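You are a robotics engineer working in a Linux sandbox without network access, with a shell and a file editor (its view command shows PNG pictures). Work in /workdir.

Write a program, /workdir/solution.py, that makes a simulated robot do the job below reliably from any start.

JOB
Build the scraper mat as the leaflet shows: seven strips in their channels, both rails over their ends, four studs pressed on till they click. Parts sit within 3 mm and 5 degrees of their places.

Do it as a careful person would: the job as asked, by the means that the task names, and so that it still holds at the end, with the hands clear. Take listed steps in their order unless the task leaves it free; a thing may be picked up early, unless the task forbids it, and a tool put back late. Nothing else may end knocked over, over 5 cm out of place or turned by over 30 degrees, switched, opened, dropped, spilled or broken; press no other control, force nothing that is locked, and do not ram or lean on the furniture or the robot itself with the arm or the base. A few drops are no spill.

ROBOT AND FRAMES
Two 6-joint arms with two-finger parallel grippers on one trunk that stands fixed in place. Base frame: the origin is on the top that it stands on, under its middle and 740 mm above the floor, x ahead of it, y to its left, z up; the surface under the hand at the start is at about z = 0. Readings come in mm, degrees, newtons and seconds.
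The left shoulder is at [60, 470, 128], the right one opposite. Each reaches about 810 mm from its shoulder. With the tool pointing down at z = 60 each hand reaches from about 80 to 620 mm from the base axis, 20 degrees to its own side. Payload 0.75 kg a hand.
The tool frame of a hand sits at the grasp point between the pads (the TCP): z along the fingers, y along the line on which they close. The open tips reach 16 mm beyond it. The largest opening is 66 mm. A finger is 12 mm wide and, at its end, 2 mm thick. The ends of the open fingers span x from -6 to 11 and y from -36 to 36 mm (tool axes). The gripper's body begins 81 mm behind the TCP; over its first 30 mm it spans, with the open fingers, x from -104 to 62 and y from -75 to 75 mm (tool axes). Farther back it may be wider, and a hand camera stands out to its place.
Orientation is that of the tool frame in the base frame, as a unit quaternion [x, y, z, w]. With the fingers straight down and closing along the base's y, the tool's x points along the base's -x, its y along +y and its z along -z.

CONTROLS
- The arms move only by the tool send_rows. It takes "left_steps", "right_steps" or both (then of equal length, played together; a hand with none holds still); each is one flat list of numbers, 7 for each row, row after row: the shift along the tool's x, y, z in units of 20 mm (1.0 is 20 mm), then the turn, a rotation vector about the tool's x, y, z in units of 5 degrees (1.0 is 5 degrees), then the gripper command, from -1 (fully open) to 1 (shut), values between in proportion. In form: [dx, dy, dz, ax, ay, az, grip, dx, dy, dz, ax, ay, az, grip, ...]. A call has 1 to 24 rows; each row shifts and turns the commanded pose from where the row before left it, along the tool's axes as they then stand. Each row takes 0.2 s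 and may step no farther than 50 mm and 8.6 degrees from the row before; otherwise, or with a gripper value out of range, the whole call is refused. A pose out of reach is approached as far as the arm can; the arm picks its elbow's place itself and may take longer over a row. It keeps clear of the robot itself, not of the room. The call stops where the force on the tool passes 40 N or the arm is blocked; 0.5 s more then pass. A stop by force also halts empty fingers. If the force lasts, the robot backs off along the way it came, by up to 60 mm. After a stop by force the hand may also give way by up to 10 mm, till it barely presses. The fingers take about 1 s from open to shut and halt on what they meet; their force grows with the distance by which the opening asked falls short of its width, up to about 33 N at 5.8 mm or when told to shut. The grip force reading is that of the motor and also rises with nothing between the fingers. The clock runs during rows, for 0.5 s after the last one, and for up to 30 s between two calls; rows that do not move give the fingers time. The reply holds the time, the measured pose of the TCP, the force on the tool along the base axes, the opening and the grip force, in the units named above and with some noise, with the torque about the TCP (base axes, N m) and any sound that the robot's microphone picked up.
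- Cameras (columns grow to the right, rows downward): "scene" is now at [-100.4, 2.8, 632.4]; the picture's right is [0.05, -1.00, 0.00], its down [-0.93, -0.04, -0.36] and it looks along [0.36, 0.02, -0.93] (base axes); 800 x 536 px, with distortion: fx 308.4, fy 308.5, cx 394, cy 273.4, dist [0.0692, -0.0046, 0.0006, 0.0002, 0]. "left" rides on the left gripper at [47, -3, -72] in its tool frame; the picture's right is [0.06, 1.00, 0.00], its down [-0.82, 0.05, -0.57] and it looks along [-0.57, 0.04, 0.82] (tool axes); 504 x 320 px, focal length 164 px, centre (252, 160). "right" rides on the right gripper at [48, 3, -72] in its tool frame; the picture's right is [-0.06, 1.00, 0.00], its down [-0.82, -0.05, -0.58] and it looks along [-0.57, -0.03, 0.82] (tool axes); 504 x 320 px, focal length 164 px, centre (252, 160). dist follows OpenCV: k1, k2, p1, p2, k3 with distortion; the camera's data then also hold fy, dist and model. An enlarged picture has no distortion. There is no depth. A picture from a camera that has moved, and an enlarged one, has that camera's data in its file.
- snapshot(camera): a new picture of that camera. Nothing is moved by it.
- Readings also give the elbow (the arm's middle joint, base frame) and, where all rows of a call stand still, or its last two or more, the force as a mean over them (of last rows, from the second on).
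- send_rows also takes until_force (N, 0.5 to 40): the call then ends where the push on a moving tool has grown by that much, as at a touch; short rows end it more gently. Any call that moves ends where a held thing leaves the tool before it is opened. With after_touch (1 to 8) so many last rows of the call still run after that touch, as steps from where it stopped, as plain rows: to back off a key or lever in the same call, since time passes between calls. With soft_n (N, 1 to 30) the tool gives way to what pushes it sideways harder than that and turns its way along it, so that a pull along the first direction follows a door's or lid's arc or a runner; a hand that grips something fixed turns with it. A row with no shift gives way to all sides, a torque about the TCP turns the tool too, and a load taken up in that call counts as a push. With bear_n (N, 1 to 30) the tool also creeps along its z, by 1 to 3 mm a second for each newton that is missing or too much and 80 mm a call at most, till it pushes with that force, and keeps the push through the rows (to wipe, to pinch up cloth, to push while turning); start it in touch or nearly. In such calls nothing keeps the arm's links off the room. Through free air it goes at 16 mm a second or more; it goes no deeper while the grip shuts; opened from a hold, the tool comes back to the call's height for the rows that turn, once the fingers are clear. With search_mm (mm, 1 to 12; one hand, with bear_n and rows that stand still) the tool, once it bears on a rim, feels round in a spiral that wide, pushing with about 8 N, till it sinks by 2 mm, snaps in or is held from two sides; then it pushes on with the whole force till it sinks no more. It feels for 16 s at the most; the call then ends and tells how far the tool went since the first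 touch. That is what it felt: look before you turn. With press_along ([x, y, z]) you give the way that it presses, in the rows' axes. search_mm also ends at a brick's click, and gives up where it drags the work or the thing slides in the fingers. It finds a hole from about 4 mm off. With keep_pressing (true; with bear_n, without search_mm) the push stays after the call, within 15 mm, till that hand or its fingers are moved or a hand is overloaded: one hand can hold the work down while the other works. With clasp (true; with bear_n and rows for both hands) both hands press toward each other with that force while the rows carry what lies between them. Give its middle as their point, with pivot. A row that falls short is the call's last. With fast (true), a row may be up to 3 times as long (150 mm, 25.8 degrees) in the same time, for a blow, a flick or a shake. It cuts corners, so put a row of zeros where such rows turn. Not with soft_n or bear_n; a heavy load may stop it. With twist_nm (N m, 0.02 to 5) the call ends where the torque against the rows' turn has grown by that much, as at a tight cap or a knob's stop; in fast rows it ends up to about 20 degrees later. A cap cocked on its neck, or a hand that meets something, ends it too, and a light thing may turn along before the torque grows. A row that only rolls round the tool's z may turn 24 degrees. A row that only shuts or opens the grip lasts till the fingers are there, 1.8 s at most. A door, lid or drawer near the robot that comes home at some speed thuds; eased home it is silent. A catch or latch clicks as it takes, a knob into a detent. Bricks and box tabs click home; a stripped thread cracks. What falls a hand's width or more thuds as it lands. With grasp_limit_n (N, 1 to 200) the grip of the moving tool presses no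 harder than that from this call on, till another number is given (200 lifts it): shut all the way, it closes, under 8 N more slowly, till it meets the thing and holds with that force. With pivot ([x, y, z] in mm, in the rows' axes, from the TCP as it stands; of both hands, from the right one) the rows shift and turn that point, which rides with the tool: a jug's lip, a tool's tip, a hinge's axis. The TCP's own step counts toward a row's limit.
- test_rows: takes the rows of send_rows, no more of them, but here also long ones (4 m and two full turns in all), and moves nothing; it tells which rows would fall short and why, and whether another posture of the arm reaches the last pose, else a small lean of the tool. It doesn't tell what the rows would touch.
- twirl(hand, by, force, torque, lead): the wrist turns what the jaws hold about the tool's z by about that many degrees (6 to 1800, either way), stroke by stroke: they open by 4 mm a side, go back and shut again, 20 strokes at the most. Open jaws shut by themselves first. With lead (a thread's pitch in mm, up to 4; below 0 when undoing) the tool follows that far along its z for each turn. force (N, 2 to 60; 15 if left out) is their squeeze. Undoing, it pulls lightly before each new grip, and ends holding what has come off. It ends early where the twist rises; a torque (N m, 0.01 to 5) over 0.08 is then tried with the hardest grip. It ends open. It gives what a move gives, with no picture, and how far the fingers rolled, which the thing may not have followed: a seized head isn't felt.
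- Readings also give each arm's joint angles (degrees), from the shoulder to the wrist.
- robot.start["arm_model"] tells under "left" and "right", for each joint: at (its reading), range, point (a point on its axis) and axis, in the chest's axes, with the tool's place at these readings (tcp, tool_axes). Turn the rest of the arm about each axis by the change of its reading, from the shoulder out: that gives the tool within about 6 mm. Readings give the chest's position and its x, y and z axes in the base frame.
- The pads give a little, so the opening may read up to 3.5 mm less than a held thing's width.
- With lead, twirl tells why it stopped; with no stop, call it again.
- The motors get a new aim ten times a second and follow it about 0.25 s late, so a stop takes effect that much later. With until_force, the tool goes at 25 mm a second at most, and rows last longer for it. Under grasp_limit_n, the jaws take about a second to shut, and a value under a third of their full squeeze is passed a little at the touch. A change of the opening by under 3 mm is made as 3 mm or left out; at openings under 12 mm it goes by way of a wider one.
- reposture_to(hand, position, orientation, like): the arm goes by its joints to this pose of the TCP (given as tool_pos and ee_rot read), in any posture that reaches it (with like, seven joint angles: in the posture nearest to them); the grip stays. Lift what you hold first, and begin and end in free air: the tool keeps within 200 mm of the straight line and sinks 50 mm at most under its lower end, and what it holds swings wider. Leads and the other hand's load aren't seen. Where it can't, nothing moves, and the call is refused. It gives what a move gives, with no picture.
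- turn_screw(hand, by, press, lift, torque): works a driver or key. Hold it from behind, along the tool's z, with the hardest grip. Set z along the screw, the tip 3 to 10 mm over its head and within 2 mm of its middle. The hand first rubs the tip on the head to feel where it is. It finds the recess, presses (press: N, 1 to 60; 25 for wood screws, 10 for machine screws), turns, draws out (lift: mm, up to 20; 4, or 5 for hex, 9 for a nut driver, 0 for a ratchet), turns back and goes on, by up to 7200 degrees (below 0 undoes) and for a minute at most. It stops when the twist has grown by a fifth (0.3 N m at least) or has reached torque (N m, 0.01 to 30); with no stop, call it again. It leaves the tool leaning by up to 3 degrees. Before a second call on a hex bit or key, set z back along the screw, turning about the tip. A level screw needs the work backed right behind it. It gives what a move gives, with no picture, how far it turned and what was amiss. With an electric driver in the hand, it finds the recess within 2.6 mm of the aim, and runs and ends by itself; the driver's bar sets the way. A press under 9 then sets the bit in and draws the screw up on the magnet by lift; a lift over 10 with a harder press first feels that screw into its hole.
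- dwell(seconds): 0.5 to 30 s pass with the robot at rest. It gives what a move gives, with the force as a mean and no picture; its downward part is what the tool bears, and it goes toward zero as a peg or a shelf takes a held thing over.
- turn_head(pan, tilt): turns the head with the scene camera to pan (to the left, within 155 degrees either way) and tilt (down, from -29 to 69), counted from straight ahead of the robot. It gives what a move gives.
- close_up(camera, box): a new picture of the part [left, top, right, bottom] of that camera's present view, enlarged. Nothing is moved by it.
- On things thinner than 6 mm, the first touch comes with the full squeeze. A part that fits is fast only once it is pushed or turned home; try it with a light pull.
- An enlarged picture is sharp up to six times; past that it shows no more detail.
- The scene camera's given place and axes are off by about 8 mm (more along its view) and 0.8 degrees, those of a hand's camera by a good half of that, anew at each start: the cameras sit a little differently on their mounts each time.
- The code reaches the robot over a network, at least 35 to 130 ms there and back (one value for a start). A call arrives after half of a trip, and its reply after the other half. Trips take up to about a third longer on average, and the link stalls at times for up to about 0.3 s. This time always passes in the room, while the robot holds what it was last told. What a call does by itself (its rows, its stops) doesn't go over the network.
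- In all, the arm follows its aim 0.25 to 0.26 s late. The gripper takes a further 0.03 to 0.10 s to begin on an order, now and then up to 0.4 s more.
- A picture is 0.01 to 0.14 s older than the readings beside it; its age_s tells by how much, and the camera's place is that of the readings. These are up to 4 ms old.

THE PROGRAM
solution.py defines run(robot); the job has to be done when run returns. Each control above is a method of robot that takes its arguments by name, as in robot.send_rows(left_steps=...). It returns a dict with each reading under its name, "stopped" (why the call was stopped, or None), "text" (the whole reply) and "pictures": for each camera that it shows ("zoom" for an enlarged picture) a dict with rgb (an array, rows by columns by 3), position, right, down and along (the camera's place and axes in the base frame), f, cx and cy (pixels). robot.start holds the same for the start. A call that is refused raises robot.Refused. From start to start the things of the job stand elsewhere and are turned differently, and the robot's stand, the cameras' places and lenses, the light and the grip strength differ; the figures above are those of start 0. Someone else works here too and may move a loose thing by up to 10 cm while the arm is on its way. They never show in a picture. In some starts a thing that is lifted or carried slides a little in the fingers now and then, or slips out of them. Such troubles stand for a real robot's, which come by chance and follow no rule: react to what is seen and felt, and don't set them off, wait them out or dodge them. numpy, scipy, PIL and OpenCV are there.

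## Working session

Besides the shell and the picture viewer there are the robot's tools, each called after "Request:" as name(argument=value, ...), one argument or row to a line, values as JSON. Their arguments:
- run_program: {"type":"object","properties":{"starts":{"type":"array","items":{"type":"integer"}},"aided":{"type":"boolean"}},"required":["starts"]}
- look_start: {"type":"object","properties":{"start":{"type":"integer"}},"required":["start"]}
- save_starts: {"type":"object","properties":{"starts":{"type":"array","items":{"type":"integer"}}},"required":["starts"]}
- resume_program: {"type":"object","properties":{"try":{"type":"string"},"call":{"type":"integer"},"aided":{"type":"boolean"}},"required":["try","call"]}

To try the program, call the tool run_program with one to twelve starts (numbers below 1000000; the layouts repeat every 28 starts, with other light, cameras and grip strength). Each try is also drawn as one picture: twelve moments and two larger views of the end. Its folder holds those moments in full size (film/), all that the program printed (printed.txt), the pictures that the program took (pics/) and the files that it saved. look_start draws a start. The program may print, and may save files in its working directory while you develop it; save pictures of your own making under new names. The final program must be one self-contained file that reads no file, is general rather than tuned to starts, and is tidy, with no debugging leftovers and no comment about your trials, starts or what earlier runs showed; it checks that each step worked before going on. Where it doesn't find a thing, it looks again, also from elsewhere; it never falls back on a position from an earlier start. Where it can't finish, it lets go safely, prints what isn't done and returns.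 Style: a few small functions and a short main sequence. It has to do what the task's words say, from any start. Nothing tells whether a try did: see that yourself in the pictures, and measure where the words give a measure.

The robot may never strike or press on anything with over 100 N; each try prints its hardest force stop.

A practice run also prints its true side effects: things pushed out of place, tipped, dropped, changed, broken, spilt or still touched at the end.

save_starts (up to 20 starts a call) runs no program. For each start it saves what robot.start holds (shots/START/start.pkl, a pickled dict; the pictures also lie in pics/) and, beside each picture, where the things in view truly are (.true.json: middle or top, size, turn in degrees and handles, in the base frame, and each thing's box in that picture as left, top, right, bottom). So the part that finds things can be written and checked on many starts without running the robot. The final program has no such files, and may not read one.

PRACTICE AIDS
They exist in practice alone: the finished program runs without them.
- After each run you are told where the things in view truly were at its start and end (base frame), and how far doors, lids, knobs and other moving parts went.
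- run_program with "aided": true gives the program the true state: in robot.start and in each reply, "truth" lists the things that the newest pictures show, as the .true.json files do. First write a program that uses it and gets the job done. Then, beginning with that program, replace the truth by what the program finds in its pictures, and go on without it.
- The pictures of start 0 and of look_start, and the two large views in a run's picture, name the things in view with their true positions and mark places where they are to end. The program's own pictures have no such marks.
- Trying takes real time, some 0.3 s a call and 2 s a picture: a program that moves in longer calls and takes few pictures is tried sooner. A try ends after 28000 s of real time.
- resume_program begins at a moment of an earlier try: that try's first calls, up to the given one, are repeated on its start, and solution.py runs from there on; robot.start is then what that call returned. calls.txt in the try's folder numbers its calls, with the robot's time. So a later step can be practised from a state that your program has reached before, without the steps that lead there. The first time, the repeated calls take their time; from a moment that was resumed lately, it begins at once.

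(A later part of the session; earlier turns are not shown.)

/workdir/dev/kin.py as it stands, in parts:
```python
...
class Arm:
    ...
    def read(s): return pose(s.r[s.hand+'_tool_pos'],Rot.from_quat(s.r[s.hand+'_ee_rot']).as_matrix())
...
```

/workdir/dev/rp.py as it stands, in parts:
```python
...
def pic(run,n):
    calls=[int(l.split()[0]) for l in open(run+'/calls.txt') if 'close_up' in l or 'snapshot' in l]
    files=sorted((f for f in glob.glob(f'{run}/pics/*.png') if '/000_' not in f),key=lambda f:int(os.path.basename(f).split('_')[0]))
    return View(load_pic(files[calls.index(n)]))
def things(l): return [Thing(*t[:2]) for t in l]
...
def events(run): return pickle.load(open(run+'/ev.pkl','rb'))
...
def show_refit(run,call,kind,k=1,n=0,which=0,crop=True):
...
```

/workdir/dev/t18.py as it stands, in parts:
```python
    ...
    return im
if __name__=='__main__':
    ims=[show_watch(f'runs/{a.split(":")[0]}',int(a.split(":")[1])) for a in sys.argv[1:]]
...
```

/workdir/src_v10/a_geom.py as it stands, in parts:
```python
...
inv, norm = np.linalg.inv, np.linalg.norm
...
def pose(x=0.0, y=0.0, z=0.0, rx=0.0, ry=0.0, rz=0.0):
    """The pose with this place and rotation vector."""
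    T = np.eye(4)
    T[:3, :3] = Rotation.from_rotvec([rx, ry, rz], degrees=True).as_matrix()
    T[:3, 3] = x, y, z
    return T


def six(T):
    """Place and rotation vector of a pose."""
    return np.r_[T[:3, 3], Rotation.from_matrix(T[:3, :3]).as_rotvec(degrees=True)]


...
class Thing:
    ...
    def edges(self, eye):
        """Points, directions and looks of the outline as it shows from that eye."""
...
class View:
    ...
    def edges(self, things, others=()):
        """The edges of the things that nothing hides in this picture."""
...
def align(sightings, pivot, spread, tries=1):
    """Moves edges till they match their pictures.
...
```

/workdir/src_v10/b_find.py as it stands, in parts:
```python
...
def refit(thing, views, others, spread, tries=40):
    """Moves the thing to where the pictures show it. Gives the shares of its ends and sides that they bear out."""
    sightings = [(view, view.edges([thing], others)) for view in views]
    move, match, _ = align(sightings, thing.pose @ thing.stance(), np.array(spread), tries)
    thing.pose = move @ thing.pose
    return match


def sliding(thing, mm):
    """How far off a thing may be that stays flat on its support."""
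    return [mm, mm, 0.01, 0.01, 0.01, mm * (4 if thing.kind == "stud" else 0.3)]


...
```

```bash
cd /workdir; sed -n '602,752p' runs/030_start60606/log.txt | cut -c1-200
```

```text
[306] PICK left rail [267.9 559.4   2.3  -0.1   0.3  -3.5] q0 askew cost 7.4 hold [ 0.   0.  -0.5  0.   0.   0. ] goal [457.3  83.6  12.   -0.    0.  -90.4]
[307]   l 11 at [269.2 558.6  66.3] off [ 1.3 -0.8  2.5] [-0.  -0.4 -0.2] dq [ 0.11 -0.42 -0.21  0.28  0.27 -0.25] F [ 1.1 -0.9  5.1] gap 42.9 0.1 t 355.9
[308]   learn l 200 match 1.00 1.00 70 shift [-0.4  1.3  0.1] [ 0.09 -0.02  0.22] 
[308]   learn l 1 match 1.00 1.00 70 shift [-0.  0. -0.] [-0.   -0.    0.02] 
[308]   refit rail match 1.00 1.00 moved [-0.08  0.04 -0.09  0.31 -0.08 -0.03] at [267.8 559.5  -1.8   0.2   0.2  -3.5]
[309]   l 3 at [267.8 559.4  18.6] off [-0.1 -0.  -0.1] [-0.1 -0.  -0.2] dq [-0.07  0.    0.02  0.08 -0.02 -0.35] F [0.3 0.6 6.1] gap 42.9 0.1 t 357.1
[310]   learn l 200 match 1.00 1.00 69 shift [0.  0.1 0. ] [-0.    0.   -0.01] 
[310]   learn l 1 match 1.00 1.00 69 shift [ 0.  0. -0.] [-0.  0. -0.] 
[310]   refit rail match 1.00 1.00 moved [ 0.02  0.01 -0.02  0.09  0.    0.  ] at [267.9 559.5  -1.8   0.3   0.2  -3.5]
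[311]   l 4 at [269.8 560.    0.8] off [ 2.   0.5 -0.9] [ 0.3 -0.1  0.1] dq [ 0.26  0.35 -0.13 -0.23 -0.46  0.58] F [1.4 0.2 5.9] gap 42.9 0.0 t 358.6
[312]   l 1 at [267.  558.9   0.8] off [-0.9 -0.6 -0.8] [-0.2  0.5  0.1] dq [ 0.06  0.35 -0.13 -0.03  0.34  0.18] F [ 8.7  2.9 -6.1] gap 42.9 0.1 t 359.4
[313]   l 1 at [267.5 559.6   2.4] off [-0.4  0.1  0.7] [ 0.1 -0.2  0.1] dq [-0.04 -0.35  0.17 -0.03 -0.06  0.08] F [10.2  4.  -3.1] gap 42.9 0.1 t 360.2
[314]   l 1 at [267.3 559.6   2.4] off [-0.2  0.  -0. ] [-0.2 -0.2 -0.2] dq [-0.3 -0.1  0.1  0.4 -0.1 -0.8] F [ 7.5  3.1 -0.2] gap 31.4 30.6 t 361.2
[315]   l 6 at [266.3 558.5  51.4] off [-1.  -1.1 -1. ] [-0.1 -0.1 -0.2] dq [-0.01 -0.16  0.36  0.18 -0.2  -0.33] F [  2.1  -0.1 -11. ] gap 31.4 30.1 t 362.9
[315] PICK -> [ 0.5  0.  -0.7  0.   0.4  0. ]
[317]   l 30 at [417.4  90.   65.1] off [ 3.3  5.5 -1.1] [ 0.4 -0.1 -0.1] dq [-0.54 -0.15  0.48 -0.37 -0.11 -0.53] F [-11.1  11.9  -3.6] gap 31.4 30.3 t 370.5
[317] SIGHT
[318]   refit bed match 1.00 1.00 moved [ 0.02 -0.01 -0.   -0.   -0.   -0.  ] at [349.3  84.3  -0.   -0.    0.   -0.4]
[319]   learn l 200 match 0.98 0.97 373 shift [-1.9 -2.   0.8] [-0.1  -0.01 -0.22] [0. 0. 0. 0. 0. 0.]
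[319]   learn l 1 match 0.99 0.97 388 shift [ 0. -0. -0.] [ 0.02  0.01 -0.  ] [0. 0. 0. 0. 0. 0.]
[319]   learn l 100 match 1.00 0.89 121 shift [0. 0. 0.] [ 0.  0. -0.] [ 0.2 -0.   0.6  0.  -0.8  0. ]
[319]   learn l 100 match 1.00 0.99 141 shift [-0.3  0.   0.3] [ 0.13 -0.13  0.03] [-3.4 -0.   0.8 -0.1  0.  -0. ]
[319] SIGHT -> [ 65.8   6.7  63.5  -0.1  -0.4 -90.3] grip [-2.6 -0.  -2.8 -0.1 -0.4 -0. ]
[319] THREAD_ON
[320]   l 9 at [456.3  78.5  39.7] off [-1.1 -2.4 -0. ] [0.1 0.3 0.3] dq [ 0.19  0.5  -0.9   0.2   0.68  0.48] F [-15.9  13.6  -2.3] gap 31.4 29.8 t 373.2
[321]   l 1 at [457.5  80.8  38.5] off [ 0.1 -0.2 -1.3] [ 0.2 -0.1 -0.1] dq [ 0.09  0.2  -0.1  -0.2  -0.02 -0.02] F [ 16.7 -16.1  -1.5] gap 31.4 29.9 t 374.0
[321] SIGHT
[322]   refit bed match 1.00 1.00 moved [-0.    0.02 -0.   -0.   -0.    0.01] at [349.3  84.3  -0.   -0.    0.   -0.4]
[323]   learn l 100 match 1.00 0.96 119 shift [-0.  0. -0.] [-0.01  0.    0.  ] [ 0.1 -0.   0.2  0.  -0.1 -0. ]
[323]   learn l 100 match 1.00 1.00 142 shift [-0.2 -0.1 -0.3] [ 0.03  0.04 -0.03] [ 0.3 -0.  -0.  -0.   0.1 -0. ]
[323] SIGHT -> [108.   -0.8  35.6   0.1   0.1 -90.2] grip [-2.1 -0.1 -2.6 -0.1 -0.5 -0.1]
[324]   l 1 at [456.9  81.3  32.9] off [-0.5 -0.1  0.4] [-0.2 -0.  -0.1] dq [ 0.   -0.19  0.27  0.11 -0.2  -0.09] F [ 4.4 -4.4  2.2] gap 31.4 29.8 t 374.9
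[324] SIGHT
[325]   refit bed match 1.00 1.00 moved [ 0.01 -0.01 -0.   -0.   -0.   -0.  ] at [349.3  84.3  -0.   -0.    0.   -0.4]
[326]   learn l 100 match 1.00 0.95 119 shift [-0. -0. -0.] [-0.01  0.01  0.  ] [-0.  -0.   0.2  0.   0.  -0. ]
[326]   learn l 100 match 1.00 1.00 142 shift [0.2 0.  0.2] [-0.   -0.02  0.01] [-0.3  0.   0.2 -0.   0.   0. ]
[326] SIGHT -> [107.6   0.2  30.9  -0.1  -0.1 -90.1] grip [-2.4 -0.1 -2.2 -0.1 -0.4 -0.1]
[327]   l 1 at [457.   81.4  33.1] off [-0.4  0.2  0.9] [-0.1  0.   0.2] dq [-0.01 -0.2   0.19  0.07 -0.05  0.21] F [-13.1  11.2  -1.9] gap 31.4 29.6 t 375.9
[328]   l 1 at [458.5  81.   33.4] off [ 1.1 -0.2  1.2] [ 0.  -0.1 -0. ] dq [-0.01  0.1  -0.41 -0.13  0.25  0.01] F [-15.1  14.1  -2.6] gap 31.4 30.2 t 376.7
[329]   l 1 at [457.3  80.6  30.9] off [-0.1 -0.6 -1.3] [-0.1  0.1  0.1] dq [-0.01  0.2  -0.11  0.17 -0.05  0.01] F [ 16.2 -16.   -1.5] gap 31.4 30.2 t 377.5
[330]   l 1 at [456.3  81.6  29.8] off [-1.   0.4 -2.4] [ 0.   0.3 -0.2] dq [-0.01  0.1   0.29  0.17 -0.15 -0.29] F [ 9.4 -8.4 -6.2] gap 31.4 29.6 t 378.5
[331]   l 1 at [458.1  81.9  32.8] off [0.7 0.7 0.6] [ 0.2 -0.1 -0.1] dq [-0.01 -0.   -0.11 -0.23  0.15 -0.09] F [ 0.7  0.6 -7.8] gap 31.4 29.8 t 379.2
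[332]   l 4 at [457.3  79.   29.3] off [-0.1 -2.2  3.1] [-0.3 -0.4  0.2] dq [ 0.19 -0.23 -0.18 -0.02 -0.05  0.4 ] F [ 2.5 -1.7  5.4] gap 31.4 30.2 t 380.6
[333]   l 3 at [456.8  78.9  28.1] off [-0.6 -2.3  8. ] [-0.5 -0.4  0.2] dq [ 0.19 -0.68 -0.32  0.08  0.43  0.38] F [ 6.6 -6.7 15.9] gap 31.4 30.5 t 381.8
[334]   l 4 at [456.6  79.6  38. ] off [-0.7 -1.6 -1.1] [-0.2 -0.2  0.2] dq [ 0.19 -0.04  0.29 -0.03 -0.52  0.42] F [-0.2 -0.2 -8.3] gap 31.4 29.5 t 383.2
[335]   l 1 at [459.4  82.2  42.6] off [2.  1.  3.4] [-0.1 -0.1 -0.2] dq [-0.21 -0.14 -0.41 -0.03  0.38 -0.38] F [-8.1  7.2 -5.3] gap 31.4 29.9 t 383.9
[336]   l 1 at [455.7  79.6  38.5] off [-1.7 -1.6 -0.6] [-0.2  0.1  0.3] dq [ 0.19 -0.04  0.19  0.17 -0.22  0.42] F [ 2.9 -2.5  3.1] gap 31.4 30.2 t 384.7
[337]   l 1 at [457.6  82.6  38.6] off [ 0.3  1.4 -0.6] [ 0.1  0.1 -0.1] dq [-0.11 -0.04  0.19 -0.03 -0.02 -0.18] F [-14.5  11.9  -2.7] gap 31.4 29.6 t 385.5
[337] SIGHT
[338]   refit bed match 1.00 1.00 moved [ 0.02 -0.02 -0.   -0.   -0.   -0.  ] at [349.4  84.3  -0.   -0.    0.   -0.4]
[339]   learn l 100 match 1.00 0.96 119 shift [ 0.  0. -0.] [ 0. -0. -0.] [-0.1 -0.  -0.  -0.   0.3  0. ]
[339]   learn l 100 match 1.00 1.00 142 shift [-0.  -0.1  0.2] [-0.02 -0.02  0.01] [ 0.3 -0.   0.   0.   0.1  0. ]
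[339] SIGHT -> [108.2   1.1  36.6   0.3   0.4 -90. ] grip [-2.2 -0.1 -2.2 -0.1 -0.  -0. ]
[340]   l 1 at [458.   81.9  34.6] off [0.6 0.5 2.5] [-0.  -0.  -0.2] dq [-0.08 -0.16 -0.19  0.01  0.3  -0.27] F [ 2.2 -2.2  3.6] gap 31.4 29.8 t 386.5
[341]   l 1 at [457.1  81.4  31.8] off [-0.3 -0.  -0.4] [0.  0.  0.3] dq [0.02 0.04 0.01 0.01 0.   0.33] F [ 2.8 -1.9  4.5] gap 31.4 29.8 t 387.2
[341] SIGHT
[342]   refit bed match 1.00 1.00 moved [-0.01 -0.   -0.   -0.   -0.    0.  ] at [349.3  84.3  -0.   -0.    0.   -0.4]
[343]   learn l 100 match 1.00 0.97 119 shift [-0. -0. -0.] [-0. -0. -0.] [-0.1 -0.   0.  -0.  -0.   0. ]
[343]   learn l 100 match 1.00 1.00 142 shift [0.2 0.  0.1] [-0.01 -0.02  0.  ] [ 0.1  0.   0.1 -0.   0.  -0. ]
[343] SIGHT -> [107.9  -0.1  29.8  -0.    0.  -89.7] grip [-2.2 -0.1 -2.1 -0.1 -0.  -0. ]
[344]   l 1 at [456.6  80.   31.9] off [-0.8 -1.4 -0.2] [ 0.  -0.1 -0.2] dq [ 0.2   0.05 -0.05 -0.09 -0.07  0.01] F [ 8.6 -8.4 -1.4] gap 31.4 29.8 t 388.2
[345]   l 1 at [457.4  82.6  31.3] off [ 0.   1.2 -0.7] [ 0.2  0.2 -0.2] dq [-0.1   0.05  0.05  0.01  0.13 -0.29] F [ 11.2 -10.2  -3.1] gap 31.4 30.1 t 389.0
[346]   l 1 at [459.6  81.   35.3] off [ 2.2 -0.5  3.3] [-0.2 -0.3  0.4] dq [-0.1  -0.05 -0.55 -0.09  0.23  0.31] F [ 3.3 -1.8 -3.6] gap 31.4 29.8 t 389.9
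[347]   l 1 at [456.3  81.9  28.8] off [-1.1  0.4 -3.3] [ 0.   0.2 -0.1] dq [ 0.    0.05  0.55  0.11 -0.47 -0.09] F [ 4.3 -3.1 -0.3] gap 31.4 30.0 t 390.6
[348]   l 1 at [458.5  80.8  35.9] off [ 1.1 -0.7  3.8] [-0.1 -0.2 -0. ] dq [ 0.   -0.05 -0.65 -0.09  0.53  0.01] F [-3.5  3.2 -7.7] gap 31.4 30.3 t 391.4
[349]   l 5 at [456.6  81.3  24.8] off [-0.8 -0.1 -1.3] [-0.1 -0.2  0.1] dq [ 0.1  -0.18  0.59 -0.09 -0.57  0.2 ] F [ 2.1 -1.6  5. ] gap 31.4 30.1 t 393.0
[350]   l 3 at [459.   80.8  20.5] off [ 1.6 -0.7  0.4] [-0.3 -0.6 -0.4] dq [ 0.   -0.24  0.36 -0.18 -0.79 -0.3 ] F [ 5.4 -3.3  7.2] gap 31.4 29.8 t 394.1
[350] THREAD_ON -> [109.6  -0.7  18.4   0.2  -0.7 -90.4]
[351]   l 1 at [461.6  81.8  20.5] off [2.6 1.1 0. ] [-0.1 -0.3 -0.1] dq [-0.2  0.   0.  -0.2 -0.3 -0.2] F [-0.7  2.7 -1.4] gap 40.7 0.0 t 394.9
[352]   l 7 at [456.8  80.4  68.3] off [-4.5 -1.5 -2.2] [0.1 0.3 0. ] dq [ 0.38 -0.17  0.73  0.18 -0.25  0.4 ] F [-0.4  0.2 -7.1] gap 41.4 0.0 t 396.9
[353]   l 22 at [301.  469.4 279.4] off [ 1.  -0.7 -0.6] [-0.2  0.1 -0.3] dq [ 0.02  0.25 -0.08  0.2  -0.03 -0.23] F [ 1.6 -0.7 -6.6] gap 41.4 0.0 t 402.2
[354]   refit bed match 0.58 0.88 moved [ 2.68  2.45 -0.   -0.    0.    0.98] at [352.   86.7  -0.   -0.    0.    0.6]
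[354]   refit rail match 1.00 0.99 moved [ 0.15  5.71 -0.   -0.    0.   -0.02] at [454.3  88.   12.    0.    0.   90.6]
[354]   refit rail match 1.00 0.99 moved [ 0.1   4.27 -1.7  -0.3  -0.58  0.47] at [455.8  87.9  10.3   0.2  -0.7  91.1]
[354] SEATED rail False
[354] BRING rail 1
[355]   refit leaflet match 1.00 1.00 moved [ 0.23 -0.07  0.    0.   -0.    0.06] at [537.6  86.5   0.    0.    0.   -0.7]
[355]   refit stud match 1.00 1.00 moved [-0.16 -0.04 -0.   -0.    0.   -0.  ] at [ 329.6 -262.1    0.    -0.    -0.    -1.9]
[355]   refit stud match 1.00 1.00 moved [-0.16  0.02 -0.   -0.   -0.    0.  ] at [ 269.4 -112.     0.     0.     0.    -0.4]
[355]   refit stud match 1.00 1.00 moved [-0.04  0.01 -0.    0.    0.    0.  ] at [ 421.8 -114.8    0.    -0.    -0.     0.6]
[355]   refit stud match 1.00 1.00 moved [-0.01  0.04 -0.    0.    0.   -0.  ] at [ 567.6 -230.7    0.    -0.    -0.    -0.7]
[355]   refit rail match 0.00 0.00 moved [ 0. -0.  0.  0. -0. -0.] at [252.5 542.4  18.   -1.9   0.2  -3.6]
[355]   refit rail match 1.00 1.00 moved [-0.12  0.68 -0.   -0.   -0.   -0.  ] at [455.1  87.8  10.3   0.2  -0.7  91.1]
[356]   recognise rail [464.  88. -90.] -> 2.2 0.65 rail [444.2  83.6  27.8  -1.4   0.8 -89.7] q0 askew
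[357]   recognise rail [459.   82.9 -90.7] -> 1.9 0.63 rail [441.3  82.6  31.2  -1.8   0.9 -89.9] q0 askew
[358]   recognise rail [ 360. -368.    9.] -> 7.8 1.00 rail [ 361.6 -367.1    4.     0.     0.     9.2] q0 
[358] COAX_RAIL [103.7   0.1  10.3   0.2  -0.7  90.5] [458.6 225.9  12. ]
[359]   l 18 at [459.1 228.2  80. ] off [0.5 2.4 0.5] [ 0.  -0.2  0.1] dq [-0.24 -0.29  0.36 -0.12 -0.24 -0.08] F [-11.7   6.7   0.2] gap 44.4 0.3 t 409.1
[360]   learn l 200 match 0.95 0.71 434 shift [-0.3 -0.4 -3. ] [-0.23 -0.4   0.24] 
[360]   learn l 1 match 0.95 0.71 427 shift [-0.2  0.1 -0. ] [-0.04 -0.07  0.04] 
[361]   l 10 at [459.  223.4  30.8] off [ 0.4 -2.5  1.3] [ 0.1 -0.3 -0.1] dq [ 0.34  0.03 -0.33 -0.22  0.09  0.36] F [ 3.1 -0.5  5.2] gap 44.4 0.0 t 411.8
[362]   l 1 at [459.7 225.3  30.8] off [ 1.1 -0.6  1.3] [ 0.  -0.1 -0. ] dq [ 0.04  0.03 -0.33 -0.12  0.19  0.06] F [ 1.6 -1.8  1. ] gap 44.4 0.0 t 412.6
[363]   l 1 at [457.9 227.   28.9] off [-0.7  1.2 -0.6] [ 0.   0.3 -0.1] dq [-0.16  0.03  0.07  0.18  0.19 -0.34] F [10.2 -5.8 -1. ] gap 44.4 0.0 t 413.4
[364]   l 1 at [458.6 226.6  28.9] off [-0.   0.8 -0.6] [-0.1  0.2 -0.1] dq [-0.16  0.03  0.07  0.18 -0.01 -0.34] F [ 0.3 -0.8 -6.2] gap 44.4 0.1 t 414.1
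[366]   l 28 at [458.2 225.3  28.9] off [-0.4 -0.6 -0.6] [ 0.1 -0.1  0.6] dq [ 0.14  0.03  0.07 -0.12 -0.11  0.76] F [-12.9   5.3  -1.6] gap 44.4 0.1 t 420.9
[367]   l 6 at [457.3 225.4  76.8] off [-0.8  0.1 -2.2] [0.1 0.  0.4] dq [ 0.09  0.07  0.33 -0.12 -0.3   0.55] F [ 0.2  0.  -7.5] gap 44.4 0.0 t 422.7
[368]   l 18 at [299.  468.7 280.2] off [-1.  -1.4  0.2] [-0.2  0.  -0.7] dq [ 0.15 -0.17  0.09  0.19  0.1  -0.46] F [ 1.9 -0.4 -6.7] gap 44.4 0.1 t 427.2
[369]   refit bed match 0.58 0.88 moved [ 0.05  0.03 -0.   -0.   -0.    0.02] at [352.1  86.8  -0.   -0.    0.    0.6]
[369]   refit rail match 1.00 0.99 moved [ 0.09  5.68 -0.   -0.    0.   -0.04] at [454.4  88.   12.    0.    0.   90.6]
[369]   refit rail match 1.00 0.99 moved [ 0.02  4.34 -1.58 -0.25 -0.56  0.43] at [455.8  87.9  10.4   0.2  -0.6  91. ]
[369] SEATED rail False
[369] BRING rail 2
[370]   refit leaflet match 1.00 1.00 moved [ 0.11 -0.09  0.    0.   -0.    0.03] at [537.5  86.5   0.    0.    0.   -0.7]
[370]   refit stud match 1.00 1.00 moved [-0.13 -0.05 -0.   -0.    0.   -0.  ] at [ 329.7 -262.1    0.    -0.    -0.    -1.9]
[370]   refit stud match 1.00 1.00 moved [-0.15 -0.02 -0.   -0.   -0.    0.  ] at [ 269.4 -112.     0.     0.     0.    -0.4]
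[370]   refit stud match 1.00 1.00 moved [-0.04 -0.01 -0.    0.    0.    0.  ] at [ 421.8 -114.8    0.    -0.    -0.     0.6]
[370]   refit stud match 1.00 1.00 moved [-0.01  0.03 -0.    0.    0.   -0.  ] at [ 567.6 -230.7    0.    -0.    -0.    -0.7]
[370]   refit rail match 1.00 1.00 moved [-0.5   0.45 -0.   -0.    0.   -0.02] at [ 361.  -366.7   -0.     0.     0.     9.2]
[370]   refit rail match 1.00 1.00 moved [-0.33  0.78 -0.   -0.   -0.   -0.  ] at [455.   87.6  10.4   0.2  -0.6  91. ]
[370] COAX_RAIL [103.7   0.   10.4   0.2  -0.6  90.4] [458.6 225.9  12. ]
[371]   l 18 at [459.3 227.9  80.3] off [0.7 1.9 0.8] [ 0.2 -0.1  0.8] dq [-0.16 -0.11  0.02 -0.23  0.09  0.68] F [-11.3   6.7  -0.8] gap 44.4 0.1 t 432.1
[372]   learn l 200 match 0.96 0.72 431 shift [-0.1  0.5  0.2] [-0.11  0.05  0.05] 
[372]   learn l 1 match 0.95 0.72 432 shift [ 0.   0.  -0.1] [-0.02  0.01 -0.  ] 
[373]   l 11 at [461.2 224.5  31.1] off [ 2.6 -1.4  1.7] [-0.1  0.  -0.3] dq [-0.07  0.35 -0.93  0.14  0.55 -0.47] F [ 2.3 -0.6  5. ] gap 44.4 0.0 t 435.0
[374]   l 1 at [457.8 226.   27.5] off [-0.8  0.1 -2. ] [0.1 0.2 0.1] dq [ 0.03  0.15  0.17  0.04 -0.15  0.13] F [13.9 -6.7 -3.1] gap 44.4 0.0 t 435.8
[375]   l 1 at [458.4 226.   30.2] off [-0.2  0.1  0.7] [-0.1 -0.2 -0.1] dq [ 0.03 -0.25  0.27 -0.06 -0.25 -0.07] F [ 5.3 -2.9 -4.9] gap 44.4 0.2 t 436.6
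[377]   l 28 at [457.7 226.1  29.7] off [-0.9  0.1  0.2] [-0.1 -0.1  0. ] dq [ 0.03 -0.25  0.37  0.04 -0.25  0.03] F [-12.1   5.7  -0.6] gap 44.4 0.0 t 443.4
[378]   l 7 at [456.9 226.6  78.8] off [-0.7  0.5 -0.9] [0.1 0.1 0.1] dq [-0.   -0.03  0.24 -0.01 -0.11  0.13] F [ 0.3 -0.9 -7.9] gap 44.4 0.0 t 445.4
[379]   l 18 at [299.9 468.5 279.4] off [-0.1 -1.6 -0.6] [-0.  -0.1 -0.5] dq [ 0.37 -0.13  0.23  0.04 -0.21 -0.14] F [ 1.4 -1.2 -7. ] gap 44.4 0.1 t 449.8
[380]   refit bed match 0.57 0.88 moved [ 0.  0. -0. -0. -0.  0.] at [352.1  86.8  -0.   -0.    0.    0.6]
[380]   refit rail match 1.00 0.99 moved [ 0.1   5.68 -0.   -0.    0.   -0.05] at [454.4  88.   12.    0.    0.   90.6]
[380]   refit rail match 1.00 0.99 moved [ 0.02  4.19 -1.74 -0.28 -0.58  0.44] at [455.9  87.9  10.2   0.2  -0.7  91.1]
[380] SEATED rail False
[380] BRING rail 3
[381]   refit leaflet match 1.00 1.00 moved [ 0.14 -0.15  0.    0.    0.    0.07] at [537.5  86.4   0.    0.    0.   -0.7]
[381]   refit stud match 1.00 1.00 moved [-0.14 -0.03 -0.   -0.    0.   -0.  ] at [ 329.7 -262.1    0.    -0.    -0.    -1.9]
[381]   refit stud match 1.00 1.00 moved [-0.17 -0.02 -0.   -0.   -0.    0.  ] at [ 269.4 -112.     0.     0.     0.    -0.4]
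[381]   refit stud match 1.00 1.00 moved [-0.06 -0.01 -0.    0.    0.    0.  ] at [ 421.8 -114.8    0.    -0.    -0.     0.6]
[381]   refit stud match 1.00 1.00 moved [-0.02 -0.   -0.    0.    0.   -0.  ] at [ 567.6 -230.8    0.    -0.    -0.    -0.7]
[381]   refit rail match 1.00 1.00 moved [-0.6   0.39 -0.   -0.    0.   -0.01] at [ 361.  -366.8   -0.     0.     0.     9.2]
[381]   refit rail match 1.00 1.00 moved [-0.31  0.68 -0.   -0.    0.   -0.  ] at [455.2  87.6  10.2   0.2  -0.7  91.1]
[381] PICK left rail [455.9  87.9  14.2   0.2  -0.7  91.1] q0 askew cost 7.2 hold [  0.    0.   -0.5   0.    0.  180. ] goal [460.1  88.   12.    0.    0.   90.6]
[382]   l 21 at [458.1  92.5  77. ] off [2.2 4.6 1.2] [ 0.2 -0.2  0.7] dq [-0.42 -0.44  0.55 -0.27 -0.12  0.35] F [-14.   12.8  -2.8] gap 44.4 0.0 t 456.1
[383]   learn l 200 match 0.95 0.78 689 shift [1.1 1.5 1. ] [0.11 0.03 0.13] 
[383]   learn l 1 match 0.95 0.79 690 shift [0. 0. 0.] [ 0.    0.01 -0.  ] 
[383]   refit rail match 0.96 0.99 moved [ 0.08  0.07  0.11  0.01  0.27 -0.22] at [455.8  88.   10.4   0.   -0.5  90.8]
[384]   l 3 at [456.5  87.1  32.4] off [ 0.7 -0.9  1.6] [-0.   0.1 -0.1] dq [-0.02  0.25 -0.76  0.1   0.6  -0.16] F [ 2.6 -1.4  4.5] gap 44.4 0.1 t 457.5
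[385]   learn l 200 match 0.93 0.68 501 shift [ 0.3 -1.4  0.1] [ 0.01  0.04 -0.19] 
[385]   learn l 1 match 0.93 0.69 503 shift [ 0.1 -0.1 -0. ] [ 0.02  0.05 -0.04] 
[385]   refit rail match 0.96 0.99 moved [ 0.05  0.15  0.17  0.02  0.18 -0.14] at [455.7  88.1  10.5  -0.1  -0.3  90.7]
[386]   l 4 at [455.7  85.1  24.7] off [-0.  -3.  10.6] [-0.9 -0.5 -0.4] dq [ 0.11 -1.07 -0.15  0.3   0.2  -0.33] F [ 5.6 -5.7 20.5] gap 42.5 2.6 t 459.6
[386] TROUBLE in pick something is in the way
[386] TROUBLE in bring something is in the way
[386] RECOVER
[387]   l 8 at [455.9  85.8  83.8] off [ 0.2  0.7 -1.2] [ 0.1  0.3 -0.1] dq [-0.11  0.23 -0.19  0.09  0.26 -0.26] F [ 0.9 -0.6 -6.8] gap 41.8 0.1 t 461.8
[389]   l 21 at [299.4 469.6 279.1] off [-0.6 -0.5 -0.9] [-0.1  0.5 -0. ] dq [0.05 0.17 0.04 0.05 0.27 0.06] F [ 2.1 -0.7 -6.3] gap 41.8 0.1 t 467.8
[390]   refit bed match 0.58 0.88 moved [ 0.03 -0.03 -0.    0.   -0.   -0.01] at [352.1  86.8  -0.   -0.    0.    0.6]
[390]   refit rail match 0.99 0.98 moved [ 0.12  5.68 -0.   -0.    0.   -0.04] at [454.4  88.   12.    0.    0.   90.6]
[390]   refit rail match 1.00 0.99 moved [ 0.05  4.19 -1.75 -0.27 -0.59  0.45] at [455.9  87.9  10.2   0.3  -0.7  91.1]
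[390] SEATED rail False
[390] BRING rail 4
```

```bash
cd /workdir; cat > /tmp/a.py <<'E'
exec(open('/workdir/dev/rp.py').read())
a=show_refit('runs/030_start60606',354,'bed',k=2)
b=show_refit('runs/030_start90210',327,'bed',k=2)
h=max(a.shape[0],b.shape[0])
im=np.hstack([np.pad(x,((0,h-x.shape[0]),(0,0),(0,0))) for x in(a,b)])
print(im.shape);cv2.imwrite('/tmp/m.png',im)
E
python3 /tmp/a.py; grep -E '^\[(32[0-7])\]' runs/030_start90210/log.txt | cut -c1-200 | tail -22; ls runs/030_start60606; grep -iE 'bed' runs/030_start60606/*.txt | grep -v refit | head
```

```text
(1026, 2865, 3)
[320]   l 1 at [452.9  62.   35.4] off [ 0.1 -0.   2.2] [-0.  -0.   0.1] dq [-0.   -0.14 -0.17 -0.02  0.25  0.1 ] F [-11.8   9.7  -1.5] gap 31.4 33.1 t 400.6
[321]   l 1 at [452.2  61.6  31.5] off [-0.6 -0.3 -1.7] [0.  0.3 0. ] dq [-0.    0.26 -0.17  0.18  0.15 -0.  ] F [-3.3  2.1  1.4] gap 31.4 32.9 t 401.5
[322]   l 3 at [453.5  62.3  21.9] off [ 0.7  0.3 -5.2] [ 0.2 -0.1 -0.1] dq [-0.    0.47  0.12 -0.17 -0.46 -0.15] F [ 6.6 -5.8  1.7] gap 31.4 33.6 t 402.8
[323]   l 3 at [453.9  62.2  19.9] off [ 1.1  0.2 -1.2] [ 0.  -0.3 -0.3] dq [-0.    0.05  0.14 -0.22 -0.38 -0.3 ] F [10.9 -9.8  9.7] gap 31.1 33.3 t 404.0
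[323] THREAD_ON -> [109.1   0.2  16.8   0.3  -0.2 -90.3]
[324]   l 1 at [457.7  63.4  20.1] off [3.8 1.2 0.2] [-0.2 -0.5  0.3] dq [-0.3  0.   0.  -0.1 -0.5 -0.1] F [ 1.2  1.7 -4.6] gap 40.6 0.0 t 405.4
[325]   l 7 at [455.4  66.2  70.1] off [-2.1 -1.5  0.4] [ 0.2  0.  -0.1] dq [ 0.32  0.03 -0.17 -0.22  0.28  0.29] F [-1.4  0.  -7.7] gap 41.2 0.1 t 407.4
[326]   l 22 at [297.8 469.8 279.3] off [-2.2 -0.2 -0.7] [-0.2 -0.2 -0.5] dq [-0.09 -0.55  0.61  0.18 -0.24 -0.59] F [ 0.   0.3 -6.9] gap 41.2 0.0 t 412.9
[327]   refit bed match 0.58 0.87 moved [ 3.17  2.97 -0.   -0.    0.    1.1 ] at [347.9  62.3  -0.    0.   -0.    1.9]
[327]   refit rail match 1.00 1.00 moved [-0.01  6.38 -0.    0.    0.   -0.13] at [449.5  65.7  12.    0.   -0.   91.8]
[327]   refit rail match 1.00 1.00 moved [-0.12  5.   -1.63 -0.17 -0.43  0.24] at [450.9  65.6  10.4   0.2  -0.5  92.2]
[327] SEATED rail False
[327] BRING rail 1
calls.txt
ev.pkl
film
film.png
log.pkl
log.txt
pics
printed.txt
solution.py
```

View /tmp/m.png

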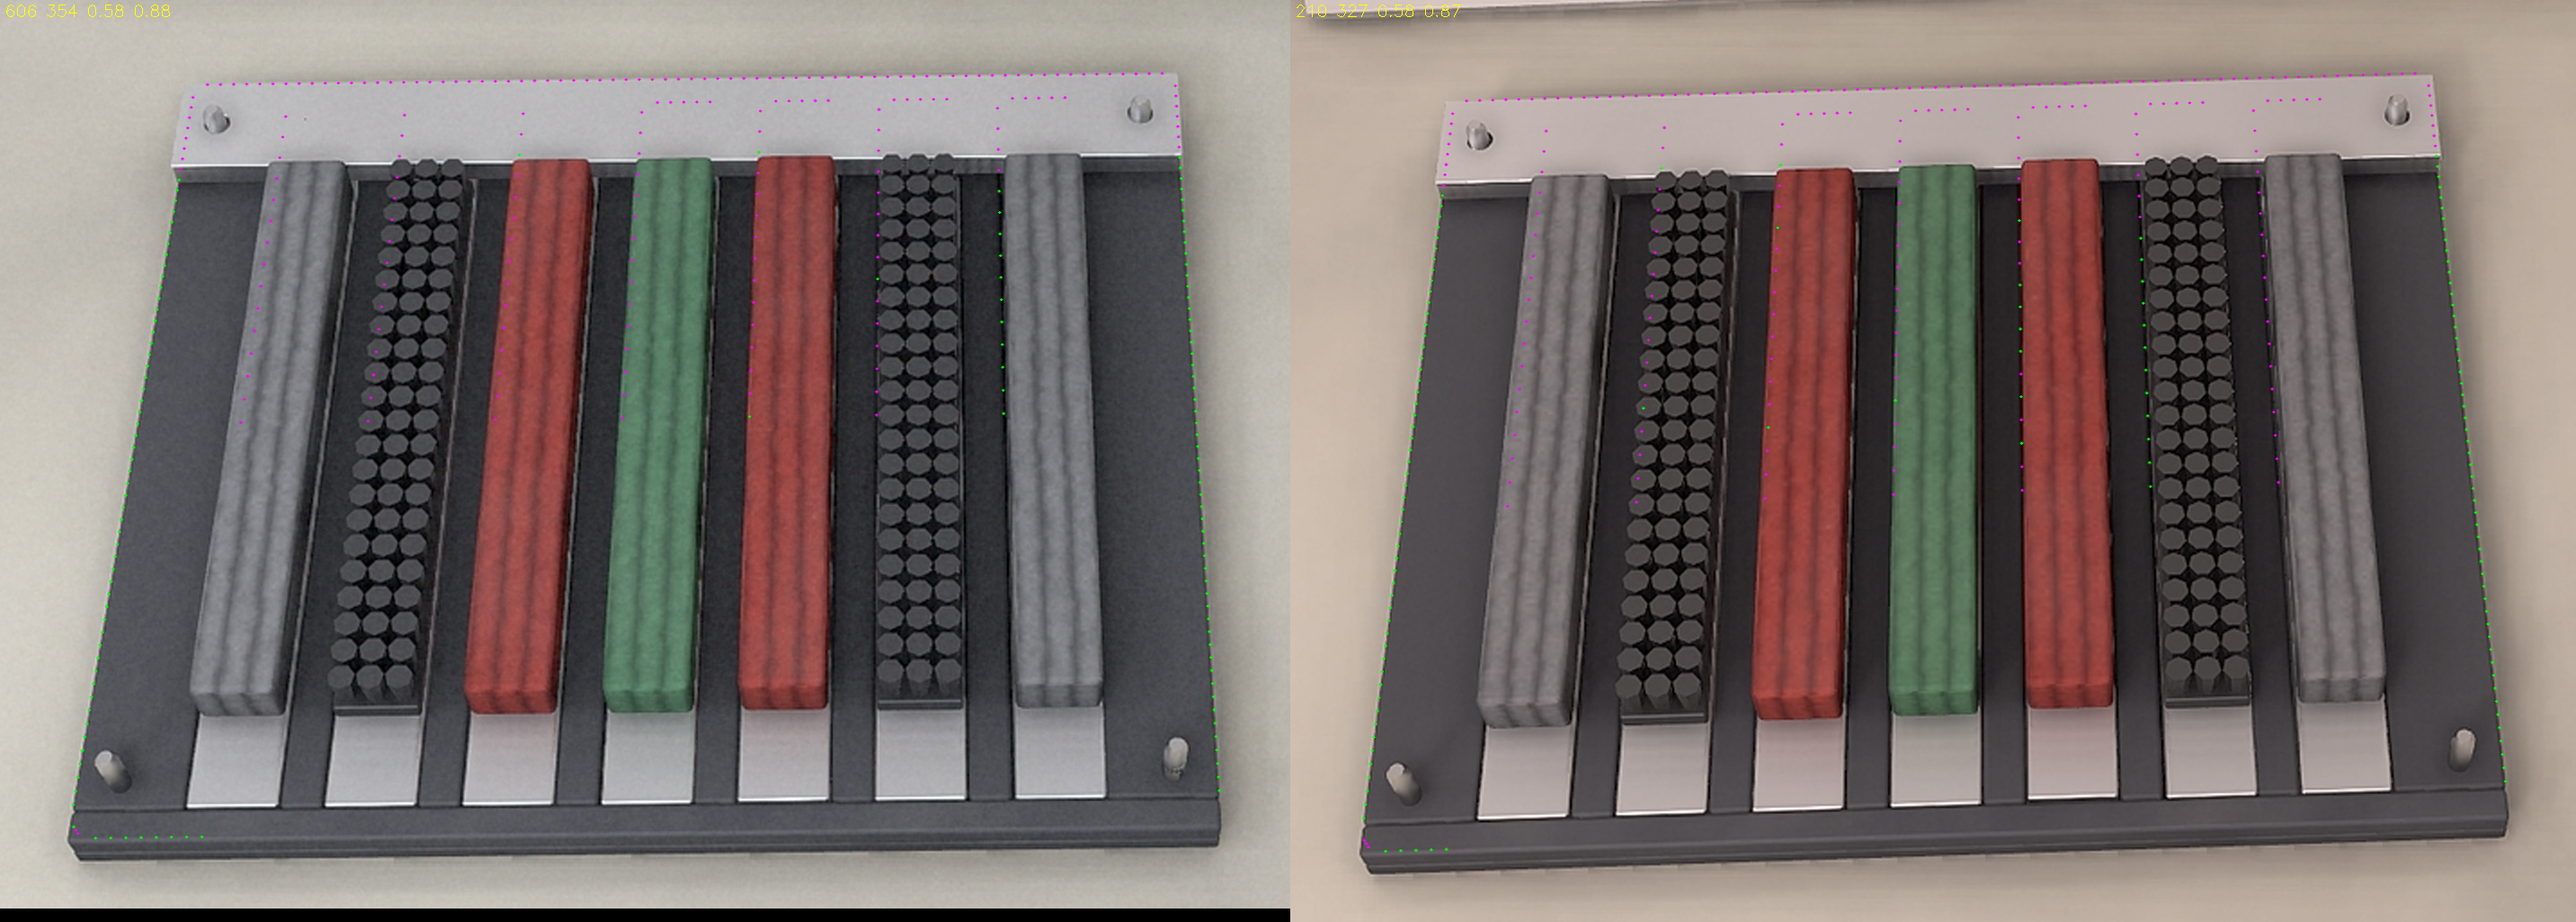

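```bash
cd /workdir; cat > dev/t30.py <<'E'
# offline: whole-mat search then bed-only fit vs. the old bed-only fit
exec(open('/workdir/dev/rp.py').read())
import time
def new_fit(v,ts,pose0,within):
    bed=[t for t in ts if t.kind=='bed'][0]
    mat=[t for t in ts if t is bed or (t.kind not in('robot','leaflet') and t.pose[2,3]>4 and abs(six(inv(bed.pose)@t.pose)[3:5]).max()<.01 and abs((inv(bed.pose)@t.pose)[:2,3]).max()<140)]
    for marks,mm,tries in((mat,within,20*within),([bed],1,1)):
        move,match,_=align([(v,v.edges(marks,ts))],bed.pose,np.array(sliding(bed,mm)),tries)
        for t in mat: t.pose=move@t.pose
    return bed.pose,match,len(mat)
if __name__=='__main__':
  for run in sys.argv[1:]:
    evs=[e for e in events(run) if e['what']=='refit' and e['kind']=='bed' and len(e['others'])>1]
    D=[]
    for ev in evs:
        c,p,s=ev['views'][0];v=pic(run,c);v.pose=p;v.solids=s
        old=Thing('bed',ev['pose']);m0=refit(old,[v],things(ev['others']),ev['spread'],ev['tries'])
        T,m,n=new_fit(v,things(ev['others']),ev['pose'],ev['spread'][0])
        d=six(inv(old.pose)@T)[[0,1,5]];D.append(d)
        if abs(d).max()>.3 or (m.mean()>.6)!=(m0.mean()>.6): print(run[-6:],c,n,'diff',d.round(2),'old',m0.round(2),'new',m.round(2))
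    print(run,len(D),'median abs',np.median(np.abs(D),0).round(3))
E
(timeout 550 python3 dev/t30.py runs/030_start60606 runs/030_start77031 > /tmp/o1.txt 2>&1 & timeout 550 python3 dev/t30.py runs/030_start90210 runs/030_start1001 > /tmp/o2.txt 2>&1; wait); cut -c1-150 /tmp/o1.txt /tmp/o2.txt | awk 'NR<70'
```

```text
t60606 354 8 diff [-6.59  0.01  0.  ] old [0.58 0.88] new [0.59 0.92]
t60606 369 8 diff [-6.61 -0.   -0.02] old [0.58 0.88] new [0.59 0.91]
t60606 380 8 diff [-6.62  0.   -0.02] old [0.57 0.88] new [0.59 0.91]
t60606 390 8 diff [-6.62  0.   -0.02] old [0.58 0.88] new [0.59 0.91]
t60606 400 8 diff [-6.61  0.   -0.02] old [0.58 0.88] new [0.59 0.91]
t60606 411 8 diff [-6.61  0.   -0.02] old [0.58 0.88] new [0.59 0.91]
t60606 423 8 diff [-6.62  0.   -0.02] old [0.58 0.88] new [0.59 0.91]
t60606 433 8 diff [-6.61  0.   -0.02] old [0.57 0.88] new [0.59 0.91]
t60606 443 8 diff [-6.62 -0.   -0.02] old [0.58 0.88] new [0.59 0.91]
t60606 453 8 diff [-6.61 -0.   -0.02] old [0.58 0.88] new [0.59 0.91]
t60606 464 8 diff [-6.62  0.   -0.03] old [0.58 0.88] new [0.59 0.91]
t60606 475 8 diff [-6.63 -0.   -0.02] old [0.58 0.88] new [0.59 0.91]
t60606 485 8 diff [-6.62  0.   -0.02] old [0.58 0.88] new [0.59 0.91]
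t60606 494 8 diff [-6.62  0.   -0.02] old [0.57 0.88] new [0.59 0.91]
t60606 505 8 diff [-6.61  0.   -0.02] old [0.58 0.88] new [0.59 0.91]
t60606 515 8 diff [-6.61  0.   -0.02] old [0.58 0.88] new [0.59 0.91]
t60606 525 8 diff [-6.63  0.   -0.02] old [0.58 0.88] new [0.59 0.91]
t60606 535 8 diff [-6.61  0.   -0.02] old [0.58 0.88] new [0.59 0.91]
t60606 547 8 diff [-6.62  0.   -0.02] old [0.58 0.88] new [0.59 0.91]
runs/030_start60606 62 median abs [0. 0. 0.]
runs/030_start77031 88 median abs [0.01 0.   0.  ]
t90210 327 8 diff [-6.6   0.02  0.01] old [0.58 0.87] new [0.59 0.91]
t90210 340 8 diff [-6.62 -0.   -0.02] old [0.58 0.87] new [0.59 0.92]
t90210 351 8 diff [-6.62 -0.   -0.02] old [0.58 0.87] new [0.59 0.92]
t90210 361 8 diff [-6.62 -0.   -0.02] old [0.58 0.87] new [0.59 0.91]
t90210 374 8 diff [-6.62 -0.   -0.02] old [0.58 0.87] new [0.59 0.91]
t90210 384 8 diff [-6.62 -0.   -0.01] old [0.58 0.87] new [0.59 0.91]
t90210 397 8 diff [-6.62  0.   -0.02] old [0.58 0.87] new [0.59 0.91]
t90210 409 8 diff [-6.62  0.   -0.01] old [0.58 0.87] new [0.59 0.91]
t90210 418 8 diff [-6.62  0.   -0.01] old [0.58 0.87] new [0.59 0.91]
t90210 434 8 diff [ 2.03  4.97 -0.42] old [0.05 0.1 ] new [0.04 0.16]
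t90210 491 8 diff [2.42 0.   0.01] old [0.88 0.97] new [0.93 0.96]
t90210 494 8 diff [ 2.42  0.   -0.  ] old [0.86 0.98] new [0.89 0.96]
t90210 501 8 diff [2.42 0.   0.  ] old [0.86 0.98] new [0.89 0.97]
t90210 510 8 diff [ 2.47  0.   -0.  ] old [0.59 0.94] new [0.53 0.91]
t90210 535 8 diff [2.47 0.   0.  ] old [0.58 0.94] new [0.55 0.91]
t90210 558 8 diff [2.46 0.   0.  ] old [0.58 0.94] new [0.53 0.91]
t90210 582 8 diff [2.47 0.   0.  ] old [0.56 0.94] new [0.55 0.91]
t90210 604 8 diff [ 2.46  0.   -0.  ] old [0.57 0.94] new [0.54 0.91]
t90210 627 8 diff [2.46 0.   0.  ] old [0.58 0.94] new [0.53 0.91]
runs/030_start90210 65 median abs [0.01 0.   0.  ]
runs/030_start1001 72 median abs [0.01 0.   0.  ]
```

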